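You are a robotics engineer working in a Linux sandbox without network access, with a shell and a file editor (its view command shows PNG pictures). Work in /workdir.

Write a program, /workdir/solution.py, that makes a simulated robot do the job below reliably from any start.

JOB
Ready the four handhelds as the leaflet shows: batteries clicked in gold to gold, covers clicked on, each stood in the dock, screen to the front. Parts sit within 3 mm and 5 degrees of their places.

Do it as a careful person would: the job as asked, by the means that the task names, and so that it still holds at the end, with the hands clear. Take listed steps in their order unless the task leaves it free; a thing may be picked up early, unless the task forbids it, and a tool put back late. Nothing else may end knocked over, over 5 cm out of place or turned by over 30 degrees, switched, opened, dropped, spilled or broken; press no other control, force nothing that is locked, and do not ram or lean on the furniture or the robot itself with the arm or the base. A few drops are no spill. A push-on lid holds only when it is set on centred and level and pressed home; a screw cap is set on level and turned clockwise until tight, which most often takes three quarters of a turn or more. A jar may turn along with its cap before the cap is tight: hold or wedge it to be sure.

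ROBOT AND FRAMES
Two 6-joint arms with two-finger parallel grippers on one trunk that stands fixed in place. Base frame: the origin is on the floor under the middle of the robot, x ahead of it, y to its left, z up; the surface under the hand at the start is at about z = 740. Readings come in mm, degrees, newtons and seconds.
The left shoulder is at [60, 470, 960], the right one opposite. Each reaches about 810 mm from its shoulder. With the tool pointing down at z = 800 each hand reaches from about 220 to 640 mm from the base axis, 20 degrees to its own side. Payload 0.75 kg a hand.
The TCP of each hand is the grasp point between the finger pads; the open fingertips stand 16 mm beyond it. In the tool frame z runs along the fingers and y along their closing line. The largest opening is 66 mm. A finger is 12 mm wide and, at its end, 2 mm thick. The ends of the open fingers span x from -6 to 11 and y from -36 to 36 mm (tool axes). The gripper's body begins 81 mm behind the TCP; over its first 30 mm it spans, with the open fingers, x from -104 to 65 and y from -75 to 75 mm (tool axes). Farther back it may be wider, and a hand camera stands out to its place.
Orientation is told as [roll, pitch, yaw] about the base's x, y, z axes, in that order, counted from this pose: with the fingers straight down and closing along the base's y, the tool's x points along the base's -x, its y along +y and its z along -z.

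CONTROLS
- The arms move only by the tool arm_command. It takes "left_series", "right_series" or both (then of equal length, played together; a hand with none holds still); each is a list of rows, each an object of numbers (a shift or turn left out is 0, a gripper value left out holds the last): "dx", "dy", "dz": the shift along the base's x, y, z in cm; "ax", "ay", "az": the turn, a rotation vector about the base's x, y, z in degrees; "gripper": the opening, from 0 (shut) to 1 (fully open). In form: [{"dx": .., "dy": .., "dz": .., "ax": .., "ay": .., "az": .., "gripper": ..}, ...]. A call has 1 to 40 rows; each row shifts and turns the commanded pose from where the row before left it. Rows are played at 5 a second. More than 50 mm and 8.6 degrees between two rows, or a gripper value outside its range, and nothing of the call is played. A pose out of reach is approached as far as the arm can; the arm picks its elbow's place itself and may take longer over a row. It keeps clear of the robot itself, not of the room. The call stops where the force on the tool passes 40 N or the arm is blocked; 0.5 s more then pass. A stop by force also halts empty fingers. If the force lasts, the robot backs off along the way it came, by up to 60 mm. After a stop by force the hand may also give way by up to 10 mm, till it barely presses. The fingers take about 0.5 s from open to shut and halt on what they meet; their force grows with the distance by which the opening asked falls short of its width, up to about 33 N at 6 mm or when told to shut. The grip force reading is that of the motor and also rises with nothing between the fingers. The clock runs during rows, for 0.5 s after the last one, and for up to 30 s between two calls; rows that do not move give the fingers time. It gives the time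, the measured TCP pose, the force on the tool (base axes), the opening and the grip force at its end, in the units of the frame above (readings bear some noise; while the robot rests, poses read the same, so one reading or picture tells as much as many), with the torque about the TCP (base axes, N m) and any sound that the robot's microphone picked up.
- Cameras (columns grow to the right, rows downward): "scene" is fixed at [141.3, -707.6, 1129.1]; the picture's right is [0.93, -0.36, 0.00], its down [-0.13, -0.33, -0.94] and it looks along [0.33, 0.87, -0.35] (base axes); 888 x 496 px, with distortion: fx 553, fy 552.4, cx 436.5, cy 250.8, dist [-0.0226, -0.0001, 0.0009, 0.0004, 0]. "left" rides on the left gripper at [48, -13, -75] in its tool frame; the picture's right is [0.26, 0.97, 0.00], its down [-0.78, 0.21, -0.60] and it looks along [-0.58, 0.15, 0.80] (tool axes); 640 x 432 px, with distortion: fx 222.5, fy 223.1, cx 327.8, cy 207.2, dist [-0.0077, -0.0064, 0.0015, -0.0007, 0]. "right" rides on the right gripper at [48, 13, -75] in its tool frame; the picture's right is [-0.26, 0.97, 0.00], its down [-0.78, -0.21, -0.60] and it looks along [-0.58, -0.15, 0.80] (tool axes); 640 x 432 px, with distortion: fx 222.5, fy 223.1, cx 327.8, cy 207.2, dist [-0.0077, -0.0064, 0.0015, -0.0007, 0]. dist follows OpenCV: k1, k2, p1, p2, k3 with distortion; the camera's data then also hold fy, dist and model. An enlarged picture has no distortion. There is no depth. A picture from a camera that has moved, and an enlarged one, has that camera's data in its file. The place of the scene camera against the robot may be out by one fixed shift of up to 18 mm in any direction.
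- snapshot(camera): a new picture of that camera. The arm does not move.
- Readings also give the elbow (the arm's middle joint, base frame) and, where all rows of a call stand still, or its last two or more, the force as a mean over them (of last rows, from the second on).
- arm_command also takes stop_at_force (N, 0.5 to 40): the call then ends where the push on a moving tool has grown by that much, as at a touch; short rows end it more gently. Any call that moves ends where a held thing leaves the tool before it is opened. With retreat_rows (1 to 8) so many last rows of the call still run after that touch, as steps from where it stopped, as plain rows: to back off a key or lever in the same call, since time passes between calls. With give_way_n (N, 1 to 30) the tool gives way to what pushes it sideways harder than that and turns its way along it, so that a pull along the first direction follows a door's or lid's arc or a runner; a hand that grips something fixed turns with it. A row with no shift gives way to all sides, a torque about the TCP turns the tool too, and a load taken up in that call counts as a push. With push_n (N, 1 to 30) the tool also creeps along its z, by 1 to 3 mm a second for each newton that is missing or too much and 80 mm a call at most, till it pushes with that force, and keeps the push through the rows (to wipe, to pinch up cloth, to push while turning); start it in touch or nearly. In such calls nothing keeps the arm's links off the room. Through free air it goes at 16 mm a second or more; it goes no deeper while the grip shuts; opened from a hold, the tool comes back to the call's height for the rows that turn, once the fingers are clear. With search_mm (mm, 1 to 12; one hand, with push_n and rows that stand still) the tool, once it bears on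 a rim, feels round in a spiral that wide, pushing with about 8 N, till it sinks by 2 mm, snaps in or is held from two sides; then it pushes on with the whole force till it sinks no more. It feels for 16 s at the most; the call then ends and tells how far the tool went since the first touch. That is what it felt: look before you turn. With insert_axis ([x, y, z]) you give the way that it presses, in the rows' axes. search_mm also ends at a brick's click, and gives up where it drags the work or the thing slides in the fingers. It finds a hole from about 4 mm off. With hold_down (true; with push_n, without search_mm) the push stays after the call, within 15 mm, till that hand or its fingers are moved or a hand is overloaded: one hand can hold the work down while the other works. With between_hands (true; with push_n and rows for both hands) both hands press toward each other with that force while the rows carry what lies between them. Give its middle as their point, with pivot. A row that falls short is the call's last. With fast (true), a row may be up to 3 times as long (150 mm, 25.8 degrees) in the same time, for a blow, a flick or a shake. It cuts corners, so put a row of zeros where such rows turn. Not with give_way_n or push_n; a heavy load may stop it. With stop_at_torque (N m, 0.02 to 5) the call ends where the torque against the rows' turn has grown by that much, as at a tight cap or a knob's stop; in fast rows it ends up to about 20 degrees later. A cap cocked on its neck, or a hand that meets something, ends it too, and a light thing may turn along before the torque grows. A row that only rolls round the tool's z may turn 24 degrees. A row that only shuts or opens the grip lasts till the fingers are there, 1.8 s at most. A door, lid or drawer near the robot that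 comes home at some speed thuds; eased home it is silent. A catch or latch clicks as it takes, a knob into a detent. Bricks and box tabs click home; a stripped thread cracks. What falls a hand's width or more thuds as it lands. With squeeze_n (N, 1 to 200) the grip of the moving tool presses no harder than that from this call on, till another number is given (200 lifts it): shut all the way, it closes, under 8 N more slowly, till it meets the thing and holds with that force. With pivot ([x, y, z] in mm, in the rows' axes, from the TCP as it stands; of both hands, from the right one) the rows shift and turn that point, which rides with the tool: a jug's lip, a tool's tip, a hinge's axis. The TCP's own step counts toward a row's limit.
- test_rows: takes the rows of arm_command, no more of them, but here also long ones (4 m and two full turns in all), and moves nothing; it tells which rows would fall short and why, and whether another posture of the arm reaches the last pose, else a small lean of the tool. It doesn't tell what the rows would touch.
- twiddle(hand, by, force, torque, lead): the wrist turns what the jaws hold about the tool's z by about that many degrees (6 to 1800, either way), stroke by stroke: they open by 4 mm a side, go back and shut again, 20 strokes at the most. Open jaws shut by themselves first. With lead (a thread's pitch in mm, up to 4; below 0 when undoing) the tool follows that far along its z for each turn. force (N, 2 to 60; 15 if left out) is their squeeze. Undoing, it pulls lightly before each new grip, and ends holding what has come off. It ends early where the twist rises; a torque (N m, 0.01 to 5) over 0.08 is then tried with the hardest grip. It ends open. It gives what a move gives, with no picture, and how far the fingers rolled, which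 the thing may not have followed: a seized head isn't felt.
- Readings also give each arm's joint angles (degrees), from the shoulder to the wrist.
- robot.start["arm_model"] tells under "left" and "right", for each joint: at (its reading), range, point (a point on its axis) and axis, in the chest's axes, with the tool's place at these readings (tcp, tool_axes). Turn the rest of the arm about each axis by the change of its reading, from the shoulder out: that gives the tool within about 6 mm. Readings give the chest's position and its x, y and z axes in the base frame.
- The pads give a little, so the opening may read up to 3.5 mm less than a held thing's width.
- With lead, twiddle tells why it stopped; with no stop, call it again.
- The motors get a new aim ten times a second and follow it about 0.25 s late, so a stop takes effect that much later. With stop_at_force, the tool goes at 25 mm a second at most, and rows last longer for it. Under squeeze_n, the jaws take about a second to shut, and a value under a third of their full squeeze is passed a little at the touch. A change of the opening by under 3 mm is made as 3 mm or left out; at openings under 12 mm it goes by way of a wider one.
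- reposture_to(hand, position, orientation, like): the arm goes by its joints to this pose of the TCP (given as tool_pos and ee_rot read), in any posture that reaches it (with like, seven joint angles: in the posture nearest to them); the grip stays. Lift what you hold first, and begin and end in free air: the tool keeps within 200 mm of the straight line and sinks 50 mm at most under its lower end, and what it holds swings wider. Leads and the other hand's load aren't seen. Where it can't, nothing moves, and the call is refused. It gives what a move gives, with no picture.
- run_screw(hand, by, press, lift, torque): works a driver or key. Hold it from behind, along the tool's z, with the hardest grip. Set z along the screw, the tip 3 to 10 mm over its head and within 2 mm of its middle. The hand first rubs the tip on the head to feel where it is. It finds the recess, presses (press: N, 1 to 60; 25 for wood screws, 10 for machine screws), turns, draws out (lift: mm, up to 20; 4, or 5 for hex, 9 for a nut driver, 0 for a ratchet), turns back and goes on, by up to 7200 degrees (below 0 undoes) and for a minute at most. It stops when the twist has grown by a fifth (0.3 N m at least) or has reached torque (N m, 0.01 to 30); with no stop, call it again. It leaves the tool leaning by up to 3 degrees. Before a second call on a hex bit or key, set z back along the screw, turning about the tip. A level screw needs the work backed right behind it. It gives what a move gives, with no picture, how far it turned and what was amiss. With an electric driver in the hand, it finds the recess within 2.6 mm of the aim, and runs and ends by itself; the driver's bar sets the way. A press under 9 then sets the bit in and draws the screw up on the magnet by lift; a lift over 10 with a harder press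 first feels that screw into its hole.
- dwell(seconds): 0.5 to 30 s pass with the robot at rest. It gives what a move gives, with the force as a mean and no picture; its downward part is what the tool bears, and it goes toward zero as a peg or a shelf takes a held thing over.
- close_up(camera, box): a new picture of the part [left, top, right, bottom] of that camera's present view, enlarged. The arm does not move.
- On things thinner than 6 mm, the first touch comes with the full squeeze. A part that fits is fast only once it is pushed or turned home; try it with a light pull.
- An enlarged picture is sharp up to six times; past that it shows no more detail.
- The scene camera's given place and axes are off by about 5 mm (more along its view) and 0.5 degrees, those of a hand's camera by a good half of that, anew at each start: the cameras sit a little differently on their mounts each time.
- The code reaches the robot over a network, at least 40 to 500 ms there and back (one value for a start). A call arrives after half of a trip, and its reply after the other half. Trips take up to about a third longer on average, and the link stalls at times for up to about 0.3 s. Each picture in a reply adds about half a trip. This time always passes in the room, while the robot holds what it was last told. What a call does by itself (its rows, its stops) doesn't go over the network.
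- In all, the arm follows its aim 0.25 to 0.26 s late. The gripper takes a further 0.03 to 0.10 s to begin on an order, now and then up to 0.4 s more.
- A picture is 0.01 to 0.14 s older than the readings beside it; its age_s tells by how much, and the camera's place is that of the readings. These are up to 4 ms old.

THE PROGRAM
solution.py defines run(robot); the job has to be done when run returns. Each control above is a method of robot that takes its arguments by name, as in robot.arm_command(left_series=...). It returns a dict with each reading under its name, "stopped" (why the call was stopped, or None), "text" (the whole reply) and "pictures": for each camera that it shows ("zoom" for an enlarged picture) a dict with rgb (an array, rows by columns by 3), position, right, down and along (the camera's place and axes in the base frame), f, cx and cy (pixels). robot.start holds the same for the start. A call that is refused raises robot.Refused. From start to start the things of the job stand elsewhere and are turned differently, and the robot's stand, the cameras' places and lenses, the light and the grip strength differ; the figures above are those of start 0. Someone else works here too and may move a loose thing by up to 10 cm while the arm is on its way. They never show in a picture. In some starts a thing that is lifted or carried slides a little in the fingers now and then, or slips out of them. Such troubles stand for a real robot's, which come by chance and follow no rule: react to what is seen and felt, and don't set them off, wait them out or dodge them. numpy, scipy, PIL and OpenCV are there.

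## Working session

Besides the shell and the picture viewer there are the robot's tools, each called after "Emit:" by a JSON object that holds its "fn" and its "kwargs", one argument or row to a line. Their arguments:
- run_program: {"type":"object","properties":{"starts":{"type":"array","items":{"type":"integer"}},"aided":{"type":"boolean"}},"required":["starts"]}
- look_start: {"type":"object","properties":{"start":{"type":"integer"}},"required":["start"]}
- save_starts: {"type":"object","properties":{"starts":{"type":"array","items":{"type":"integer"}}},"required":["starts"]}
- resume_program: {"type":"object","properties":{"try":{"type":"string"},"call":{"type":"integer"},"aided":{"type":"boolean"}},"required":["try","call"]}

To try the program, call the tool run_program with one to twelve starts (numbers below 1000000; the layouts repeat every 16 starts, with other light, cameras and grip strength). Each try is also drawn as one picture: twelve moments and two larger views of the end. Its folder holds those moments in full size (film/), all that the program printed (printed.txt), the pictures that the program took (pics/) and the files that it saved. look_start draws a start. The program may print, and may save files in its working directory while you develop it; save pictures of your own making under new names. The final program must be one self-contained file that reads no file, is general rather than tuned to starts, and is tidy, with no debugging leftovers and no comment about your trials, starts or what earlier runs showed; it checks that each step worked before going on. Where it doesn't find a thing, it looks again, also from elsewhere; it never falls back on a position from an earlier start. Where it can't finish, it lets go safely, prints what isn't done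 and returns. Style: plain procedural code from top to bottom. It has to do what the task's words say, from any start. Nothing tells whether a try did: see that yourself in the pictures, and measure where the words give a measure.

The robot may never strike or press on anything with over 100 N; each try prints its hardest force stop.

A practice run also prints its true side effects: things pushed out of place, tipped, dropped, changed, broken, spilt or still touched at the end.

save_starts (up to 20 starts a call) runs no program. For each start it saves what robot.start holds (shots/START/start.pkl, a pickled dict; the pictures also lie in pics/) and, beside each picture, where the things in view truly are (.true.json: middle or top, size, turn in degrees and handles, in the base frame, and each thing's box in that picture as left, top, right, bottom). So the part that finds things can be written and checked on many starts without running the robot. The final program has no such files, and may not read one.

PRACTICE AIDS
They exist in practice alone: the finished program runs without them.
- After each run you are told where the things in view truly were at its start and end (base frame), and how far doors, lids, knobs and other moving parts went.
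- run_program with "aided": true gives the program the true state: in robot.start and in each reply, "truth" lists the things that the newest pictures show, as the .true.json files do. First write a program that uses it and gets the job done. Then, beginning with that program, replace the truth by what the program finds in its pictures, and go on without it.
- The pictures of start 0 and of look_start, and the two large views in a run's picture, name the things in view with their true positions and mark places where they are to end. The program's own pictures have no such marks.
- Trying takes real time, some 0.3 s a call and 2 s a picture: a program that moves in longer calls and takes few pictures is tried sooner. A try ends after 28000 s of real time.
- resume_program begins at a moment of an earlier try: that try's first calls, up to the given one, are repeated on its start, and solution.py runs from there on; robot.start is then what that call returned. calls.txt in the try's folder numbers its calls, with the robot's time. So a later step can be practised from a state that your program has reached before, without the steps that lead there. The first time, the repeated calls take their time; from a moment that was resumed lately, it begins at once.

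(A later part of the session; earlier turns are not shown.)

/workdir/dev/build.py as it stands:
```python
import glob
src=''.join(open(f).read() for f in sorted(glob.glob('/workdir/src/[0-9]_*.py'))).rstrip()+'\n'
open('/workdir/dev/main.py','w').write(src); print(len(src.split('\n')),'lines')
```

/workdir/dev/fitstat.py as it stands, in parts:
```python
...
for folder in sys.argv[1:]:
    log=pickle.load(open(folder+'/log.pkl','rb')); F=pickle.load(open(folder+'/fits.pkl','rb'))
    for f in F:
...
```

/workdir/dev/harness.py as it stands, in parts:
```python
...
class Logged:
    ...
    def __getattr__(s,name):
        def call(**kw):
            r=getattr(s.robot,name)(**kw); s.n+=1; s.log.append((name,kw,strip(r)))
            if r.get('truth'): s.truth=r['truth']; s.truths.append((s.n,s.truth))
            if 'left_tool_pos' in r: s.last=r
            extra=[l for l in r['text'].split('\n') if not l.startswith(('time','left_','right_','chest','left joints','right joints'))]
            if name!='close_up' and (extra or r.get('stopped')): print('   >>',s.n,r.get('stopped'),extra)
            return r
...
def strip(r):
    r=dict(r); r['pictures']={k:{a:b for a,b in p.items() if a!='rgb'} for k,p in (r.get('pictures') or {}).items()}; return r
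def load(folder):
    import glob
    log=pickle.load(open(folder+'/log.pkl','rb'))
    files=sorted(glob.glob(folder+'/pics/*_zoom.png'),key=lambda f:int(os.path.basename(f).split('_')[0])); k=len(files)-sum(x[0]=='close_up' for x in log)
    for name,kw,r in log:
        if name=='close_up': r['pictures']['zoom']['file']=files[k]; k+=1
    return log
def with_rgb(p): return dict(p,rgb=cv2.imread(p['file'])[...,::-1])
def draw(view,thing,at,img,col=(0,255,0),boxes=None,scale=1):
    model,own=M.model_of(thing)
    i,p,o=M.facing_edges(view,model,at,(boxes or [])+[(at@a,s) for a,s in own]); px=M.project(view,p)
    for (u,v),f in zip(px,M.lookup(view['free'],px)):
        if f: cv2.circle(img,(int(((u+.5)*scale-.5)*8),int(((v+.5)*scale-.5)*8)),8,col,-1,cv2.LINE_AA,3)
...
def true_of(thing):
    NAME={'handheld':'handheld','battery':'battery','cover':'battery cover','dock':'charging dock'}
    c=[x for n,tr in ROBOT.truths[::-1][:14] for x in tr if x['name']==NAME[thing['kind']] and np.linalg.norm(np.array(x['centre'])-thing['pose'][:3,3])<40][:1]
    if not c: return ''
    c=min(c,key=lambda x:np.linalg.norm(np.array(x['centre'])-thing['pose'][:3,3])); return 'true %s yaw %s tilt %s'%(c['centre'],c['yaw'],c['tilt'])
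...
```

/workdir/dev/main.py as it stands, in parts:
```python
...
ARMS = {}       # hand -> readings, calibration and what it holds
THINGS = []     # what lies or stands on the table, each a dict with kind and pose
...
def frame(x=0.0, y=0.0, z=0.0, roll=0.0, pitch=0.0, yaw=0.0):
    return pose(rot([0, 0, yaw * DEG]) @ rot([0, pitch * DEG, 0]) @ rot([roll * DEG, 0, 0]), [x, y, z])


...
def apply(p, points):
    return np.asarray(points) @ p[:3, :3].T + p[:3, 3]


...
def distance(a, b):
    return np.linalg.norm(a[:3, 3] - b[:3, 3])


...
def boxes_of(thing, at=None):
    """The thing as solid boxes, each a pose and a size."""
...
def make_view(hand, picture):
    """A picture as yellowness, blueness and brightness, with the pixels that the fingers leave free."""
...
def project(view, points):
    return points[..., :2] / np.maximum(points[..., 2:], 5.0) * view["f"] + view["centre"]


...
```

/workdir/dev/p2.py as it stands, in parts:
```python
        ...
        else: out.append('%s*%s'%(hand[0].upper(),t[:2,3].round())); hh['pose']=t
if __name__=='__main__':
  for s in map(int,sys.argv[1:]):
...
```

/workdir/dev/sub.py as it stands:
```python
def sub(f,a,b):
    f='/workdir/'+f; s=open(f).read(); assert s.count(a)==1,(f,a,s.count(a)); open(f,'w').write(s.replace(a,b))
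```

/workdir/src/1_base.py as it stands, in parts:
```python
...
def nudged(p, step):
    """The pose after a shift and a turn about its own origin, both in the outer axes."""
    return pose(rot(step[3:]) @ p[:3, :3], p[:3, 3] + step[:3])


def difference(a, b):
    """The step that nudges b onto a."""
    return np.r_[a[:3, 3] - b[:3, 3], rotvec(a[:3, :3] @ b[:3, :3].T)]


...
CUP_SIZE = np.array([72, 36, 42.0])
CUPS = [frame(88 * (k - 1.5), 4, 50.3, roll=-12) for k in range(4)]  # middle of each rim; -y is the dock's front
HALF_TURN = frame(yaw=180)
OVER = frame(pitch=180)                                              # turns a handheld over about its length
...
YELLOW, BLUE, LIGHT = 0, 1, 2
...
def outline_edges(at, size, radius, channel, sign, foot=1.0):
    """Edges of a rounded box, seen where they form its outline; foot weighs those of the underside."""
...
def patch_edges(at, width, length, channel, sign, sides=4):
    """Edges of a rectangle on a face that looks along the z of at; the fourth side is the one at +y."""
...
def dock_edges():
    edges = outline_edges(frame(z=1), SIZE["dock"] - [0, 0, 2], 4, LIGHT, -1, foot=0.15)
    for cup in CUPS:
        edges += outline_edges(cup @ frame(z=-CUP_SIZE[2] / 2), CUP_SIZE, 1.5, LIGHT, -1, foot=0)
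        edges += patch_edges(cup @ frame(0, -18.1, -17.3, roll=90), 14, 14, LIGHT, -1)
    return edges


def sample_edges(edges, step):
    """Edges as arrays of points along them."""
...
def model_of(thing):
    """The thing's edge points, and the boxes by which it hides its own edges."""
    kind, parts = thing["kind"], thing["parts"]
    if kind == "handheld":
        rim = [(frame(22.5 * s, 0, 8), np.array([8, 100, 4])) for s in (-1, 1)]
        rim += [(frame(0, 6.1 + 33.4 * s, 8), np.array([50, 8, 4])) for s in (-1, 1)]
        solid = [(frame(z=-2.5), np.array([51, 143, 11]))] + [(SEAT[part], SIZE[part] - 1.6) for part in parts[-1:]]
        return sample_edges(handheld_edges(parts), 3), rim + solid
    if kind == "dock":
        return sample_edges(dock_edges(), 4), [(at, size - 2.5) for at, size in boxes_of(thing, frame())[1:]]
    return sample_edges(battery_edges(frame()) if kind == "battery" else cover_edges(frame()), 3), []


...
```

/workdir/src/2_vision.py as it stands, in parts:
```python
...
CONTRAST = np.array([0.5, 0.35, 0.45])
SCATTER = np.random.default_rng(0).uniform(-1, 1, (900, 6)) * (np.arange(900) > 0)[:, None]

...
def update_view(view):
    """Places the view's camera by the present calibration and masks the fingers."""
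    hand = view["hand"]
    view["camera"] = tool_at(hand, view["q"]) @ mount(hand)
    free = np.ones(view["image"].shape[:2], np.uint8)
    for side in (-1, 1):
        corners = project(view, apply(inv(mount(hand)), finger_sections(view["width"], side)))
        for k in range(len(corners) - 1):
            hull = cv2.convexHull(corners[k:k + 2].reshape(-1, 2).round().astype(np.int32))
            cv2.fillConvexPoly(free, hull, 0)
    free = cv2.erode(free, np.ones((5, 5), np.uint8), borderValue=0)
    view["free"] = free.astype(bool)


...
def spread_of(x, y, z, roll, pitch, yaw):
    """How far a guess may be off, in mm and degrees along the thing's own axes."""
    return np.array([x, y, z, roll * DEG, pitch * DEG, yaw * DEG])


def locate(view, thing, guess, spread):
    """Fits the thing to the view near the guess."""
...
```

View /workdir/runs/027_start4/film.png

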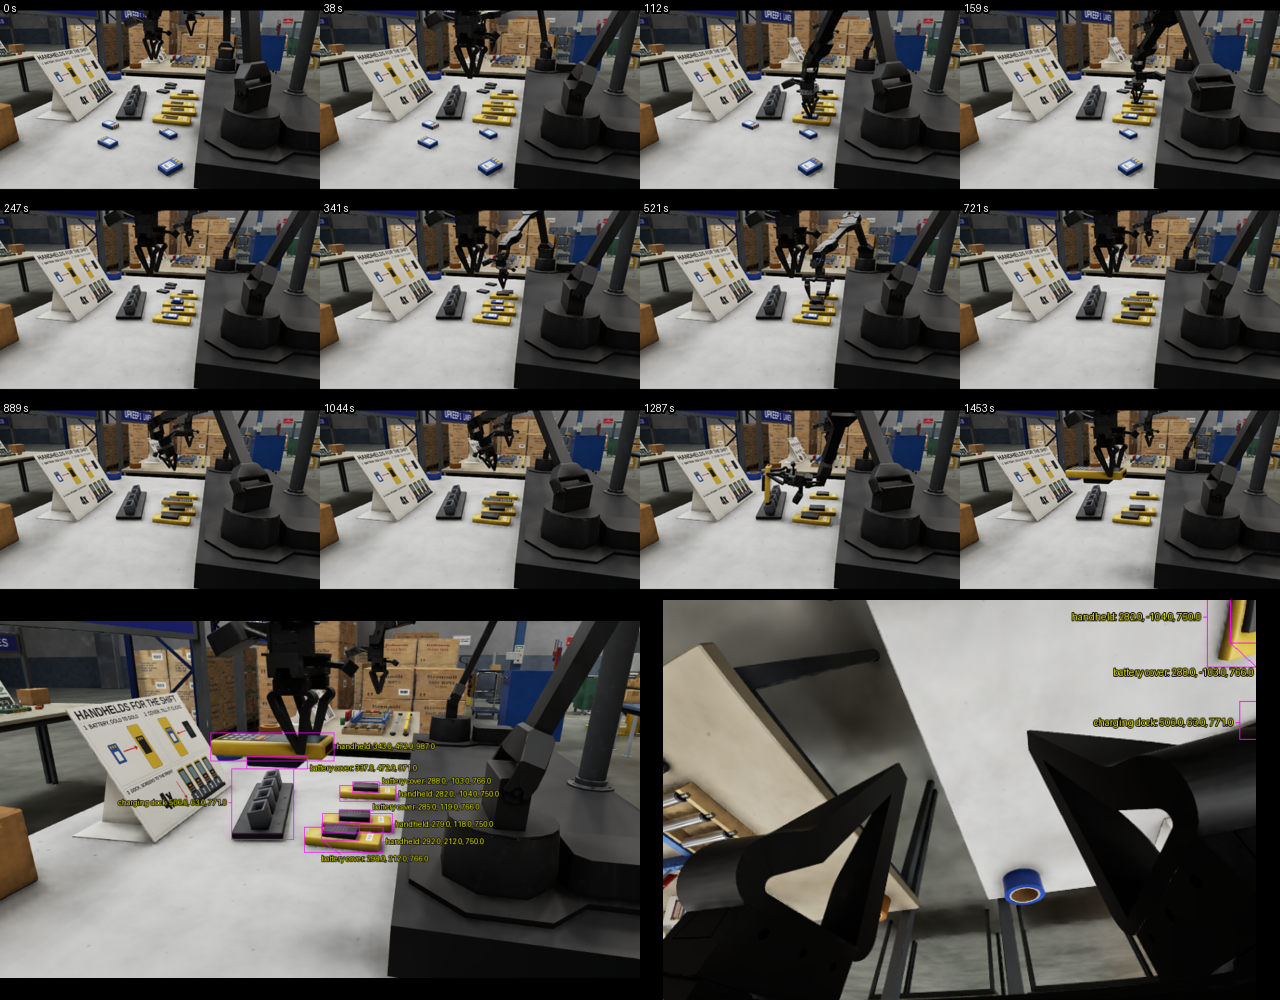

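```bash
cd /workdir/dev; cat > v1.py <<'E'
"""v1.py folder call[:kind] ... : overlays of fits"""
from harness import *
def get(folder,call,kind=None):
    log=load(folder); F=pickle.load(open(folder+'/fits.pkl','rb'))
    pics=[x[2]['pictures']['zoom'] for x in log if x[0]=='close_up']
    out=[]
    for f in F:
        if f['view']['call']==call and (kind is None or f['snap'][2]['kind']==kind):
            A,T,thing=copy.deepcopy(f['snap']); M.ARMS.clear(); M.ARMS.update(A); M.THINGS[:]=T
            p=with_rgb(pics[f['view']['n']]); v=M.make_view(f['view']['hand'],p); out.append((f,v,thing,p))
    return out
if __name__=='__main__':
    folder='/workdir/runs/'+sys.argv[1]; ims=[]
    for a in sys.argv[2:]:
        fs=get(folder,int(a)); img=np.ascontiguousarray(fs[0][3]['rgb'][...,::-1]); 
        img=np.clip((img/255.)**0.7*255,0,255).astype(np.uint8)
        for f,v,thing,p in fs:
            others=[b for o in M.THINGS if M.distance(o['pose'],thing['pose'])>8 for b in M.boxes_of(o)]
            draw(v,thing,thing['pose'],img,(0,0,255),others); draw(v,thing,f['pose'],img,(0,255,0),others)
        cv2.putText(img,a,(5,20),0,.7,(255,255,255),2); ims.append(cv2.resize(img,(720,int(720*img.shape[0]/img.shape[1]))))
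    h=max(i.shape[0] for i in ims); ims=[np.pad(i,((0,h-i.shape[0]),(0,0),(0,0))) for i in ims]
    if len(ims)%2 and len(ims)>1: ims.append(ims[0]*0)
    cv2.imwrite('/workdir/dev/v.png',np.vstack([np.hstack(ims[i:i+2]) for i in range(0,len(ims),2)]))
E
python3 v1.py 027_start4 508 515 523 541
```

```text
(no output)
```

View /workdir/dev/v.png

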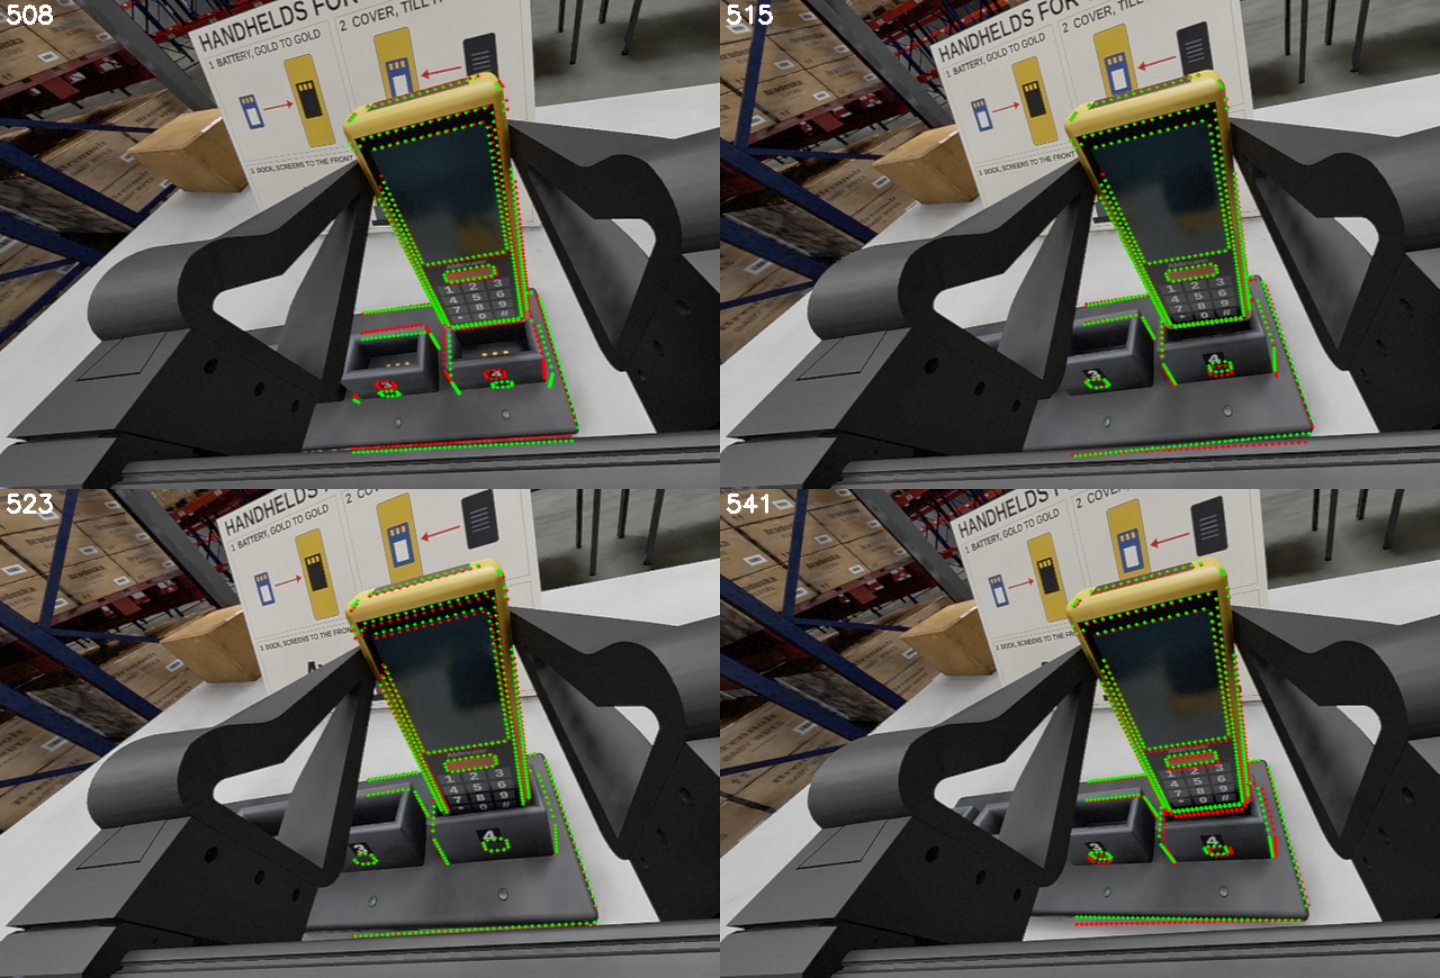

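```bash
cd /workdir/dev; cat > v2.py <<'E'
from v1 import *
def rect(v,p,at,w,h,s=6):
    x,y=np.meshgrid(np.arange(-w/2,w/2,1/s),np.arange(h/2,-h/2,-1/s))
    px=M.project(v,M.apply(M.inv(v['camera'])@at,np.dstack([x,y,0*x])))
    im=cv2.remap(np.ascontiguousarray(p['rgb'][...,::-1]),px.astype(np.float32),None,cv2.INTER_CUBIC)
    im=np.clip((im/255.)**0.7*330,0,255).astype(np.uint8)
    for k in range(-200,201,10):
        cv2.line(im,(int((w/2+k)*s),0),(int((w/2+k)*s),8 if k else 20),(0,0,255)); cv2.line(im,(0,int((h/2+k)*s)),(8 if k else 20,int((h/2+k)*s)),(0,0,255))
    return im
if __name__=='__main__':
    (f,v,thing,p),=get('/workdir/runs/027_start4',508,'dock')
    D=thing['pose']
    ims=[rect(v,p,D@M.CUPS[2]@M.frame(44),200,60,7),rect(v,p,D@M.CUPS[2]@M.frame(44,-18,-20,roll=90),200,60,7),rect(v,p,D@M.frame(100,-25,9),200,70,7)]
    cv2.imwrite('v.png',np.vstack(ims))
E
python3 v2.py
```

```text
(no output)
```

View /workdir/dev/v.png

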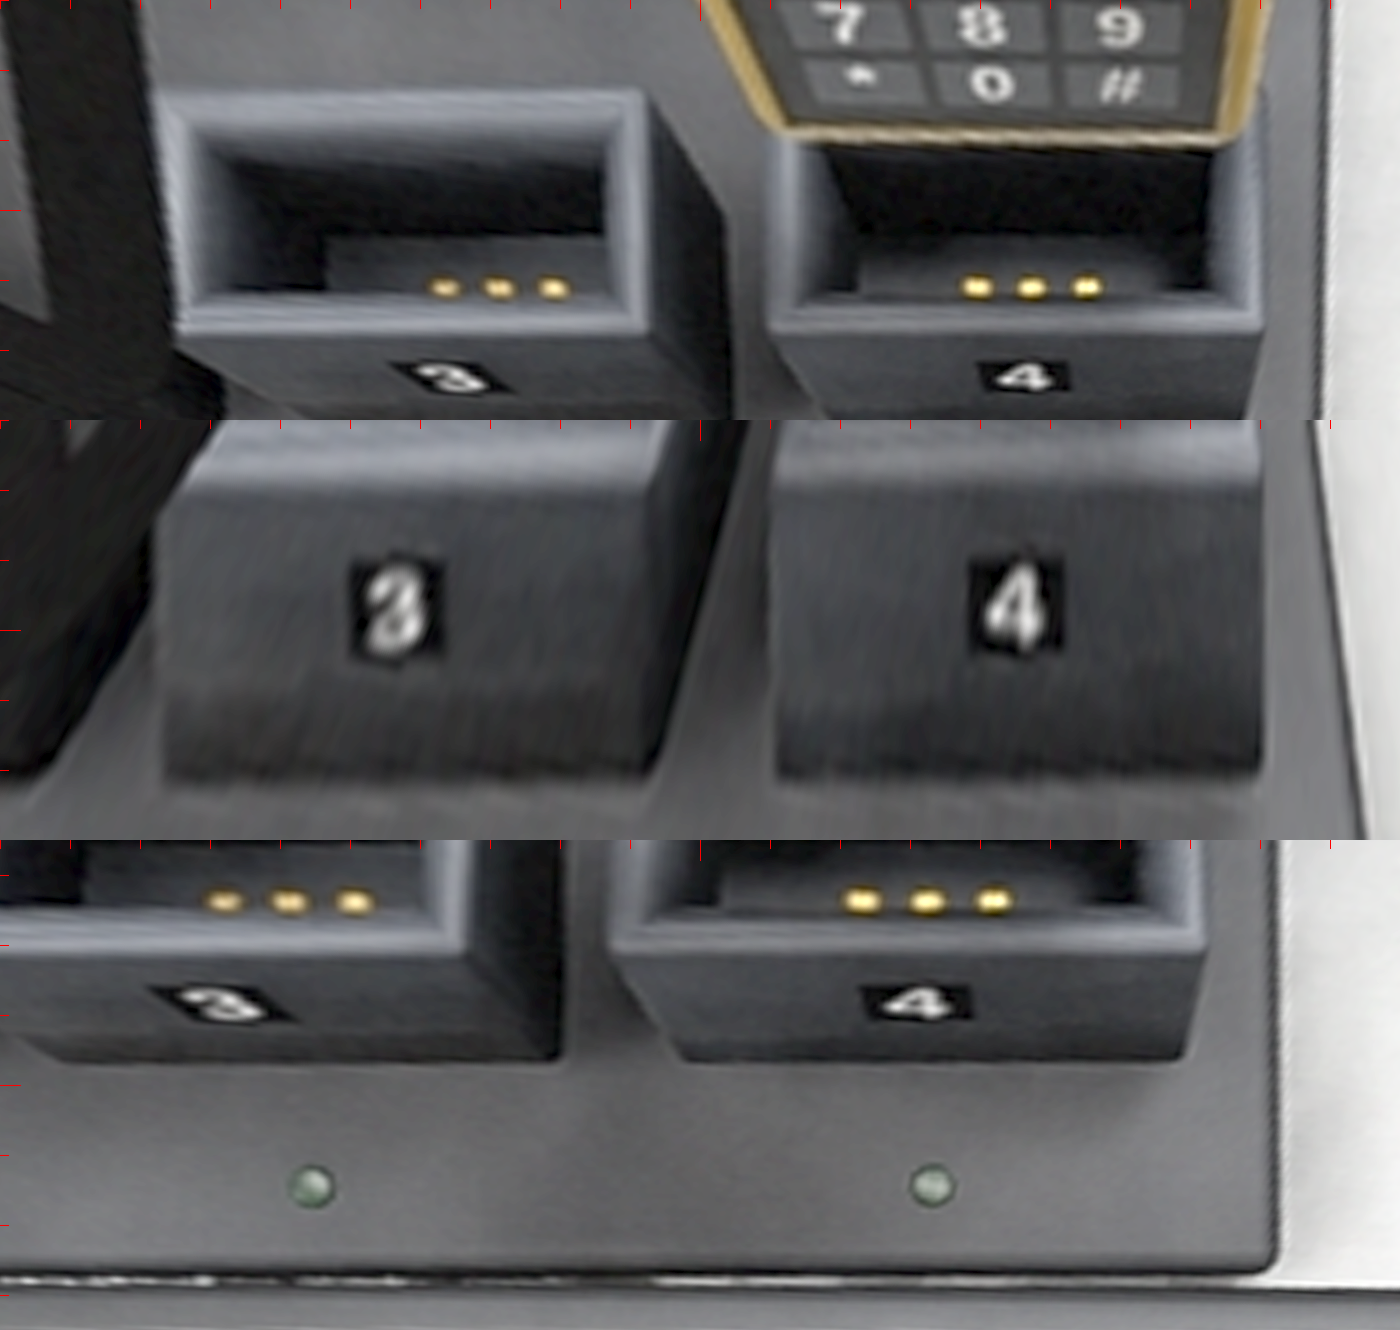

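```bash
cd /workdir/dev; cat > v3.py <<'E'
from v1 import *
import glob
ims=[]
for f in ('027_start4/pics/000_right.png','027_start5/pics/000_left.png'):
    im=cv2.imread('/workdir/runs/'+f); im=np.clip((im/255.)**0.6*255,0,255).astype(np.uint8)
    for r in range(300,432,20): cv2.line(im,(0,r),(30,r),(0,0,255)); cv2.putText(im,str(r),(32,r+4),0,.4,(0,0,255))
    ims.append(im)
cv2.imwrite('v.png',np.hstack(ims))
E
python3 v3.py
```

```text
(no output)
```

View /workdir/dev/v.png

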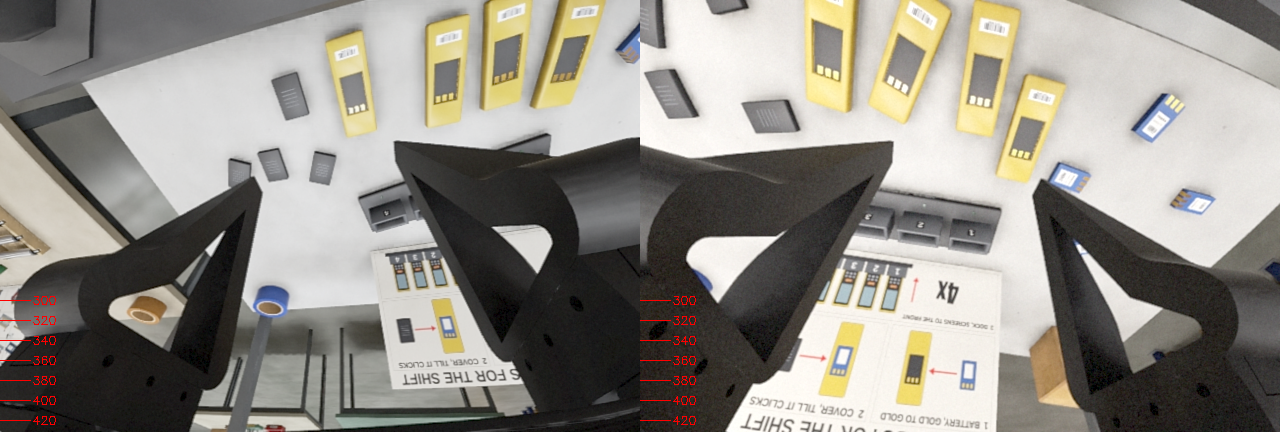

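```bash
cd /workdir/dev; python3 - <<'E'
from sub import sub
sub('src/2_vision.py','''    free = np.ones(view["image"].shape[:2], np.uint8)
''','''    free = np.ones(view["image"].shape[:2], np.uint8)
    free[max(0, int(view["centre"][1] + RAIL * view["f"])):] = 0
''')
sub('src/2_vision.py','''SCATTER =''','''RAIL = 0.78     # the gripper's rail hides what lies farther below the optical axis than this slope
SCATTER =''')
sub('src/2_vision.py','and masks the fingers."""','and masks the gripper."""')
sub('src/1_base.py','''        edges += outline_edges(cup @ frame(z=-CUP_SIZE[2] / 2), CUP_SIZE, 1.5, LIGHT, -1, foot=0)
        edges += patch_edges(cup @ frame(0, -18.1, -17.3, roll=90), 14, 14, LIGHT, -1)
''','''        for turn, width, depth, height in WALLS:
            wall = cup @ frame(yaw=turn) @ frame(0, -depth / 2, -height / 2, roll=90)
            edges += patch_edges(wall, width, height, LIGHT, -1)[2 * bool(turn % 180):]
        edges += patch_edges(cup @ frame(0, -17.5, -17.3, roll=90), 14, 14, LIGHT, -1)       # the number
        for x in (-10, 0, 10):
            edges += patch_edges(cup @ frame(x, 0, -33.5), 4.5, 4.5, YELLOW, 1)              # the contacts
''')
sub('src/1_base.py','''HALF_TURN =''','''WALLS = [(0, 70.5, 34.6, 45), (90, 34.6, 70.5, 42), (180, 70.5, 34.6, 38), (270, 34.6, 70.5, 42)]
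HALF_TURN =''')
sub('src/1_base.py','''        return sample_edges(dock_edges(), 4), [(at, size - 2.5) for at, size in boxes_of(thing, frame())[1:]]
''','''        walls = [(cup @ frame(yaw=turn) @ frame(0, 3 - depth / 2, -height / 2 - 1), np.array([width - 2, 4, height]))
                 for cup in CUPS for turn, width, depth, height in WALLS]
        return sample_edges(dock_edges(), 4), walls
''')
E
python3 build.py; cat > d1.py <<'E'
from v1 import *
import glob
def each(folders,kind):
  for folder in folders:
    log=load(folder); F=pickle.load(open(folder+'/fits.pkl','rb'))
    pics=[x[2]['pictures']['zoom'] for x in log if x[0]=='close_up']
    for f in F:
        if f['snap'][2]['kind']==kind:
            A,T,thing=copy.deepcopy(f['snap']); M.ARMS.clear(); M.ARMS.update(A); M.THINGS[:]=T
            p=with_rgb(pics[f['view']['n']]); v=M.make_view(f['view']['hand'],p); yield folder,log,f,v,thing,p
if __name__=='__main__':
  ims=[];n=0
  for folder,log,f,v,thing,p in each(['/workdir/runs/027_start%d'%s for s in (4,5,7)],'dock'):
    n+=1
    if n%9: continue
    t=[x for x in log[0][2]['truth'] if x['name']=='charging dock'][0]; T=M.frame(*t['centre'][:2],749,yaw=t['yaw'])
    out=[]
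    for k in range(3):
        g=M.nudged(T,np.r_[np.random.uniform(-5,5,2),0,0,0,np.random.uniform(-.02,.02)])
        fit=M.locate(v,thing,g,M.spread_of(5,5,2.5,.7,.7,1.5)); out.append(M.difference(fit['pose'],T)/np.repeat([1,M.DEG],3))
    print(folder[-6:],f['view']['call'],fit['count'],'%.2f'%fit['share'],np.mean(out,0),np.ptp(out,axis=0))
    img=np.clip((p['rgb'][...,::-1]/255.)**0.7*255,0,255).astype(np.uint8).copy()
    draw(v,thing,fit['pose'],img,(0,255,0),[b for o in M.THINGS if o is not thing for b in M.boxes_of(o)]); ims.append(cv2.resize(img,(720,486)))
  ims=ims[::len(ims)//4][:4]
  cv2.imwrite('v.png',np.vstack([np.hstack(ims[i:i+2]) for i in (0,2)]))
E
python3 d1.py
```

```text
1478 lines
start4 554 129 0.82 [-1.   0.5 -0.1  0.3 -1.1  0. ] [0.1 0.  0.1 0.  0.  0. ]
start4 672 105 0.79 [-4.2  1.7 -2.6 -0.1 -0.7 -0.4] [0.  0.  0.1 0.  0.  0. ]
start4 779 117 0.79 [-4.   2.  -3.  -0.  -0.6 -0.2] [0. 0. 0. 0. 0. 0.]
start4 818 119 0.82 [-3.8  1.9 -2.9 -0.1 -0.8 -0.2] [0.2 0.1 0.2 0.  0.  0.1]
start4 925 104 0.81 [-4.3  1.9 -2.1 -0.2 -0.9 -0.3] [0.1 0.  0.1 0.  0.  0. ]
start4 1033 115 0.78 [-4.   2.1 -3.  -0.  -0.7 -0.2] [0.  0.  0.1 0.  0.  0. ]
start4 1141 126 0.81 [-4.   1.9 -3.4  0.  -0.7 -0.2] [0. 0. 0. 0. 0. 0.]
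start4 1183 88 0.52 [-4.3  4.3 -2.9 -0.2 -0.7 -0.3] [1.7 7.2 0.1 0.2 0.  0.1]
start5 817 99 0.81 [ 6.2 -3.9  1.6  0.3 -1.1  0.5] [0.1 0.  0.1 0.  0.  0.1]
start5 923 109 0.82 [ 6.4 -3.2  1.6  0.3 -1.   0.5] [0.1 0.  0.1 0.  0.  0.1]
start5 1034 100 0.82 [ 5.9 -3.3  1.7  0.3 -0.8  0.4] [0. 0. 0. 0. 0. 0.]
start5 1172 108 0.78 [ 6.7 -3.6  1.3  0.2 -0.8  0.4] [0. 0. 0. 0. 0. 0.]
start5 1224 123 0.80 [ 6.6 -3.4  0.8  0.2 -1.2  0.5] [0.1 0.  0.1 0.  0.  0. ]
start5 1335 91 0.88 [ 6.3 -3.4  1.3  0.3 -0.8  0.3] [0.2 0.  0.3 0.  0.1 0. ]
start5 1445 96 0.85 [ 6.5 -3.3  1.7  0.3 -0.8  0.3] [0.1 0.  0.1 0.  0.  0. ]
start7 731 159 0.80 [ 3.8 -0.7 -0.1 -0.7 -0.7 -0.5] [0.  0.  0.1 0.  0.  0. ]
start7 858 118 0.83 [ 5.6 -2.  -0.1 -0.1 -1.1  0.1] [0.1 0.  0.1 0.  0.  0. ]
start7 967 122 0.84 [ 5.5 -2.1  0.1 -0.1 -1.1  0.1] [0.1 0.  0.1 0.  0.  0. ]
start7 1017 123 0.82 [ 5.8 -2.   0.2 -0.2 -1.1  0.1] [0.4 0.1 0.5 0.1 0.  0.1]
```

View /workdir/dev/v.png

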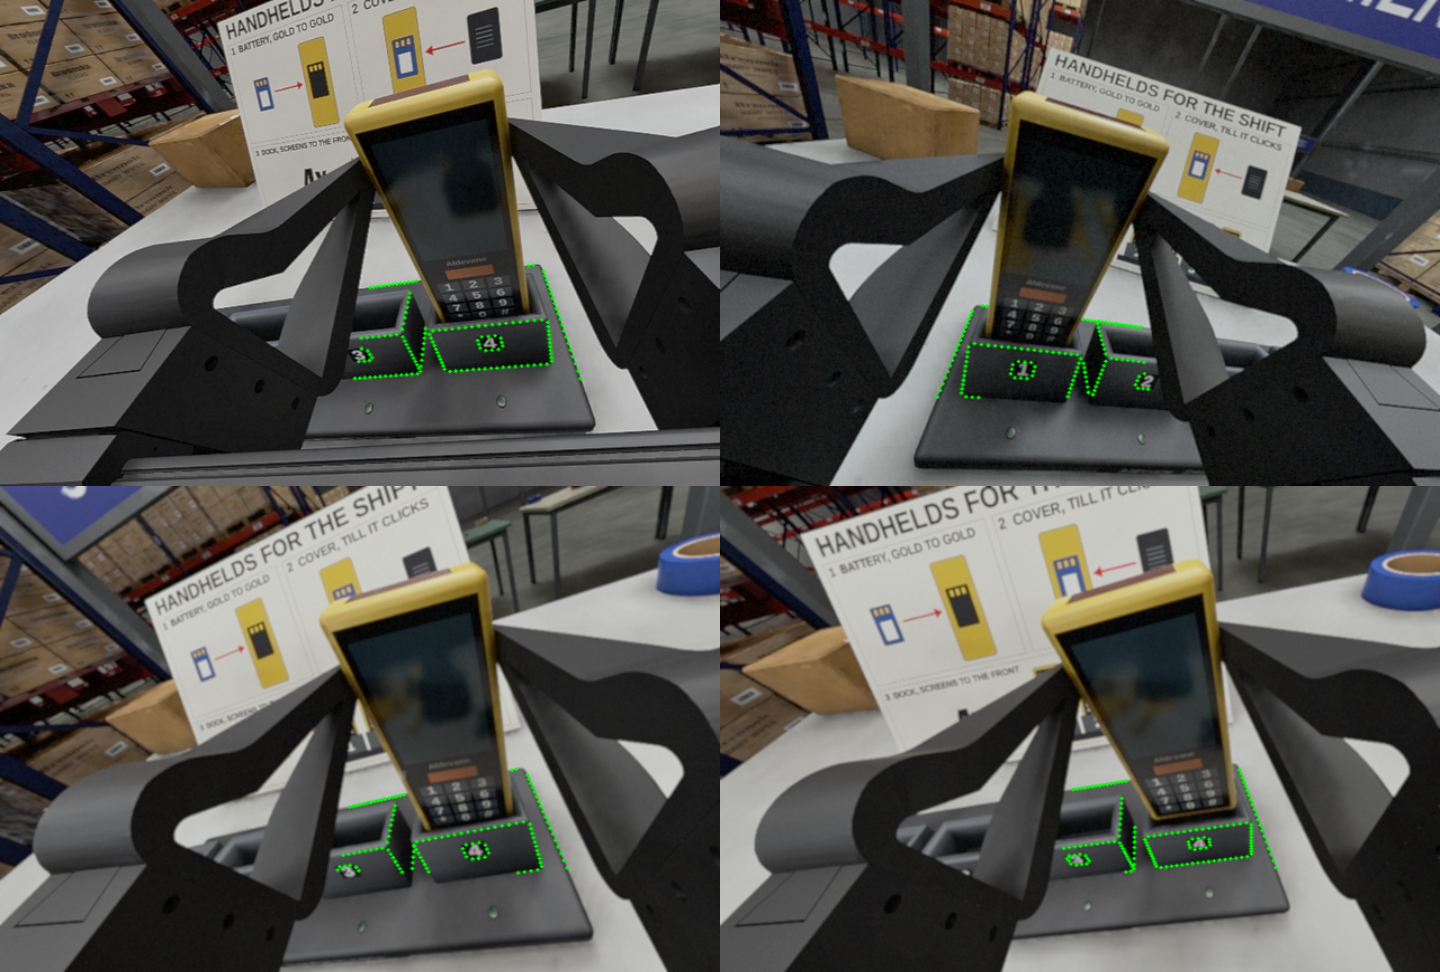

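```bash
cd /workdir/dev; cat > d2.py <<'E'
from d1 import *
rows=[];n=0
for folder,log,f,v,thing,p in each(['/workdir/runs/027_start%d'%s for s in (4,5,7)],'dock'):
    n+=1
    if n%3: continue
    c=f['view']['call']; tr=log[c][2]['truth']; hand=v['hand']; held=M.ARMS[hand]['held']
    t=[x for x in tr if x['name']=='charging dock']
    if not t or not held: continue
    t=t[0]; T=M.frame(*t['centre'][:2],749,yaw=t['yaw'])
    h=min([x for x in tr if x['name']=='handheld'],key=lambda x:np.linalg.norm(np.array(x['centre'])-held['pose'][:3,3]))
    fit=M.locate(v,thing,T,M.spread_of(5,5,2.5,.7,.7,1.5))
    k=np.argmin([M.distance(T@cup,held['pose']) for cup in M.CUPS]); C=T@M.CUPS[k]
    e_h=held['pose'][:3,3]-h['centre']; e_c=(fit['pose']@M.CUPS[k])[:3,3]-C[:3,3]
    d=M.inv(T)@fit['pose']
    rows.append((folder[-1],hand,np.r_[C[:3,:3].T@(e_c-e_h),rpy(d),e_h,h['tilt']-rpy(held['pose'])[0],fit['share']]))
for key in sorted({r[:2] for r in rows}):
    a=np.array([r[2] for r in rows if r[:2]==key]); print(key,len(a),np.median(a,0),a.std(0))
E
python3 d2.py
```

```text
('4', 'left') 20 [-0.2 -0.9 -0.8  0.7 -0.3 -0.3 -2.   2.1 -2.9  0.2  0.8] [0.3 0.4 0.4 0.1 0.1 0.  0.3 0.3 0.4 0.5 0. ]
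('4', 'right') 4 [ 0.7 -1.2  0.4  1.1  0.1  0.  -0.8  1.3 -0.8  0.6  0.8] [0.3 0.4 0.5 0.  0.1 0.  0.3 0.3 0.5 0.4 0. ]
('5', 'right') 23 [ 0.8  0.1  0.5  0.9  0.2  0.4  6.2 -2.8  0.5  0.9  0.8] [0.3 0.6 0.3 0.3 0.1 0.1 0.3 0.5 0.4 0.4 0. ]
('7', 'left') 1 [ 0.  -0.8  0.5  0.9 -0.5 -0.5  4.8 -0.5 -1.8  0.3  0.8] [0. 0. 0. 0. 0. 0. 0. 0. 0. 0. 0.]
('7', 'right') 10 [ 0.1 -1.3 -0.1  1.1  0.1  0.1  6.3 -2.2 -0.4  0.1  0.8] [0.3 0.4 0.3 0.  0.  0.  0.4 0.3 0.2 0.3 0. ]
```

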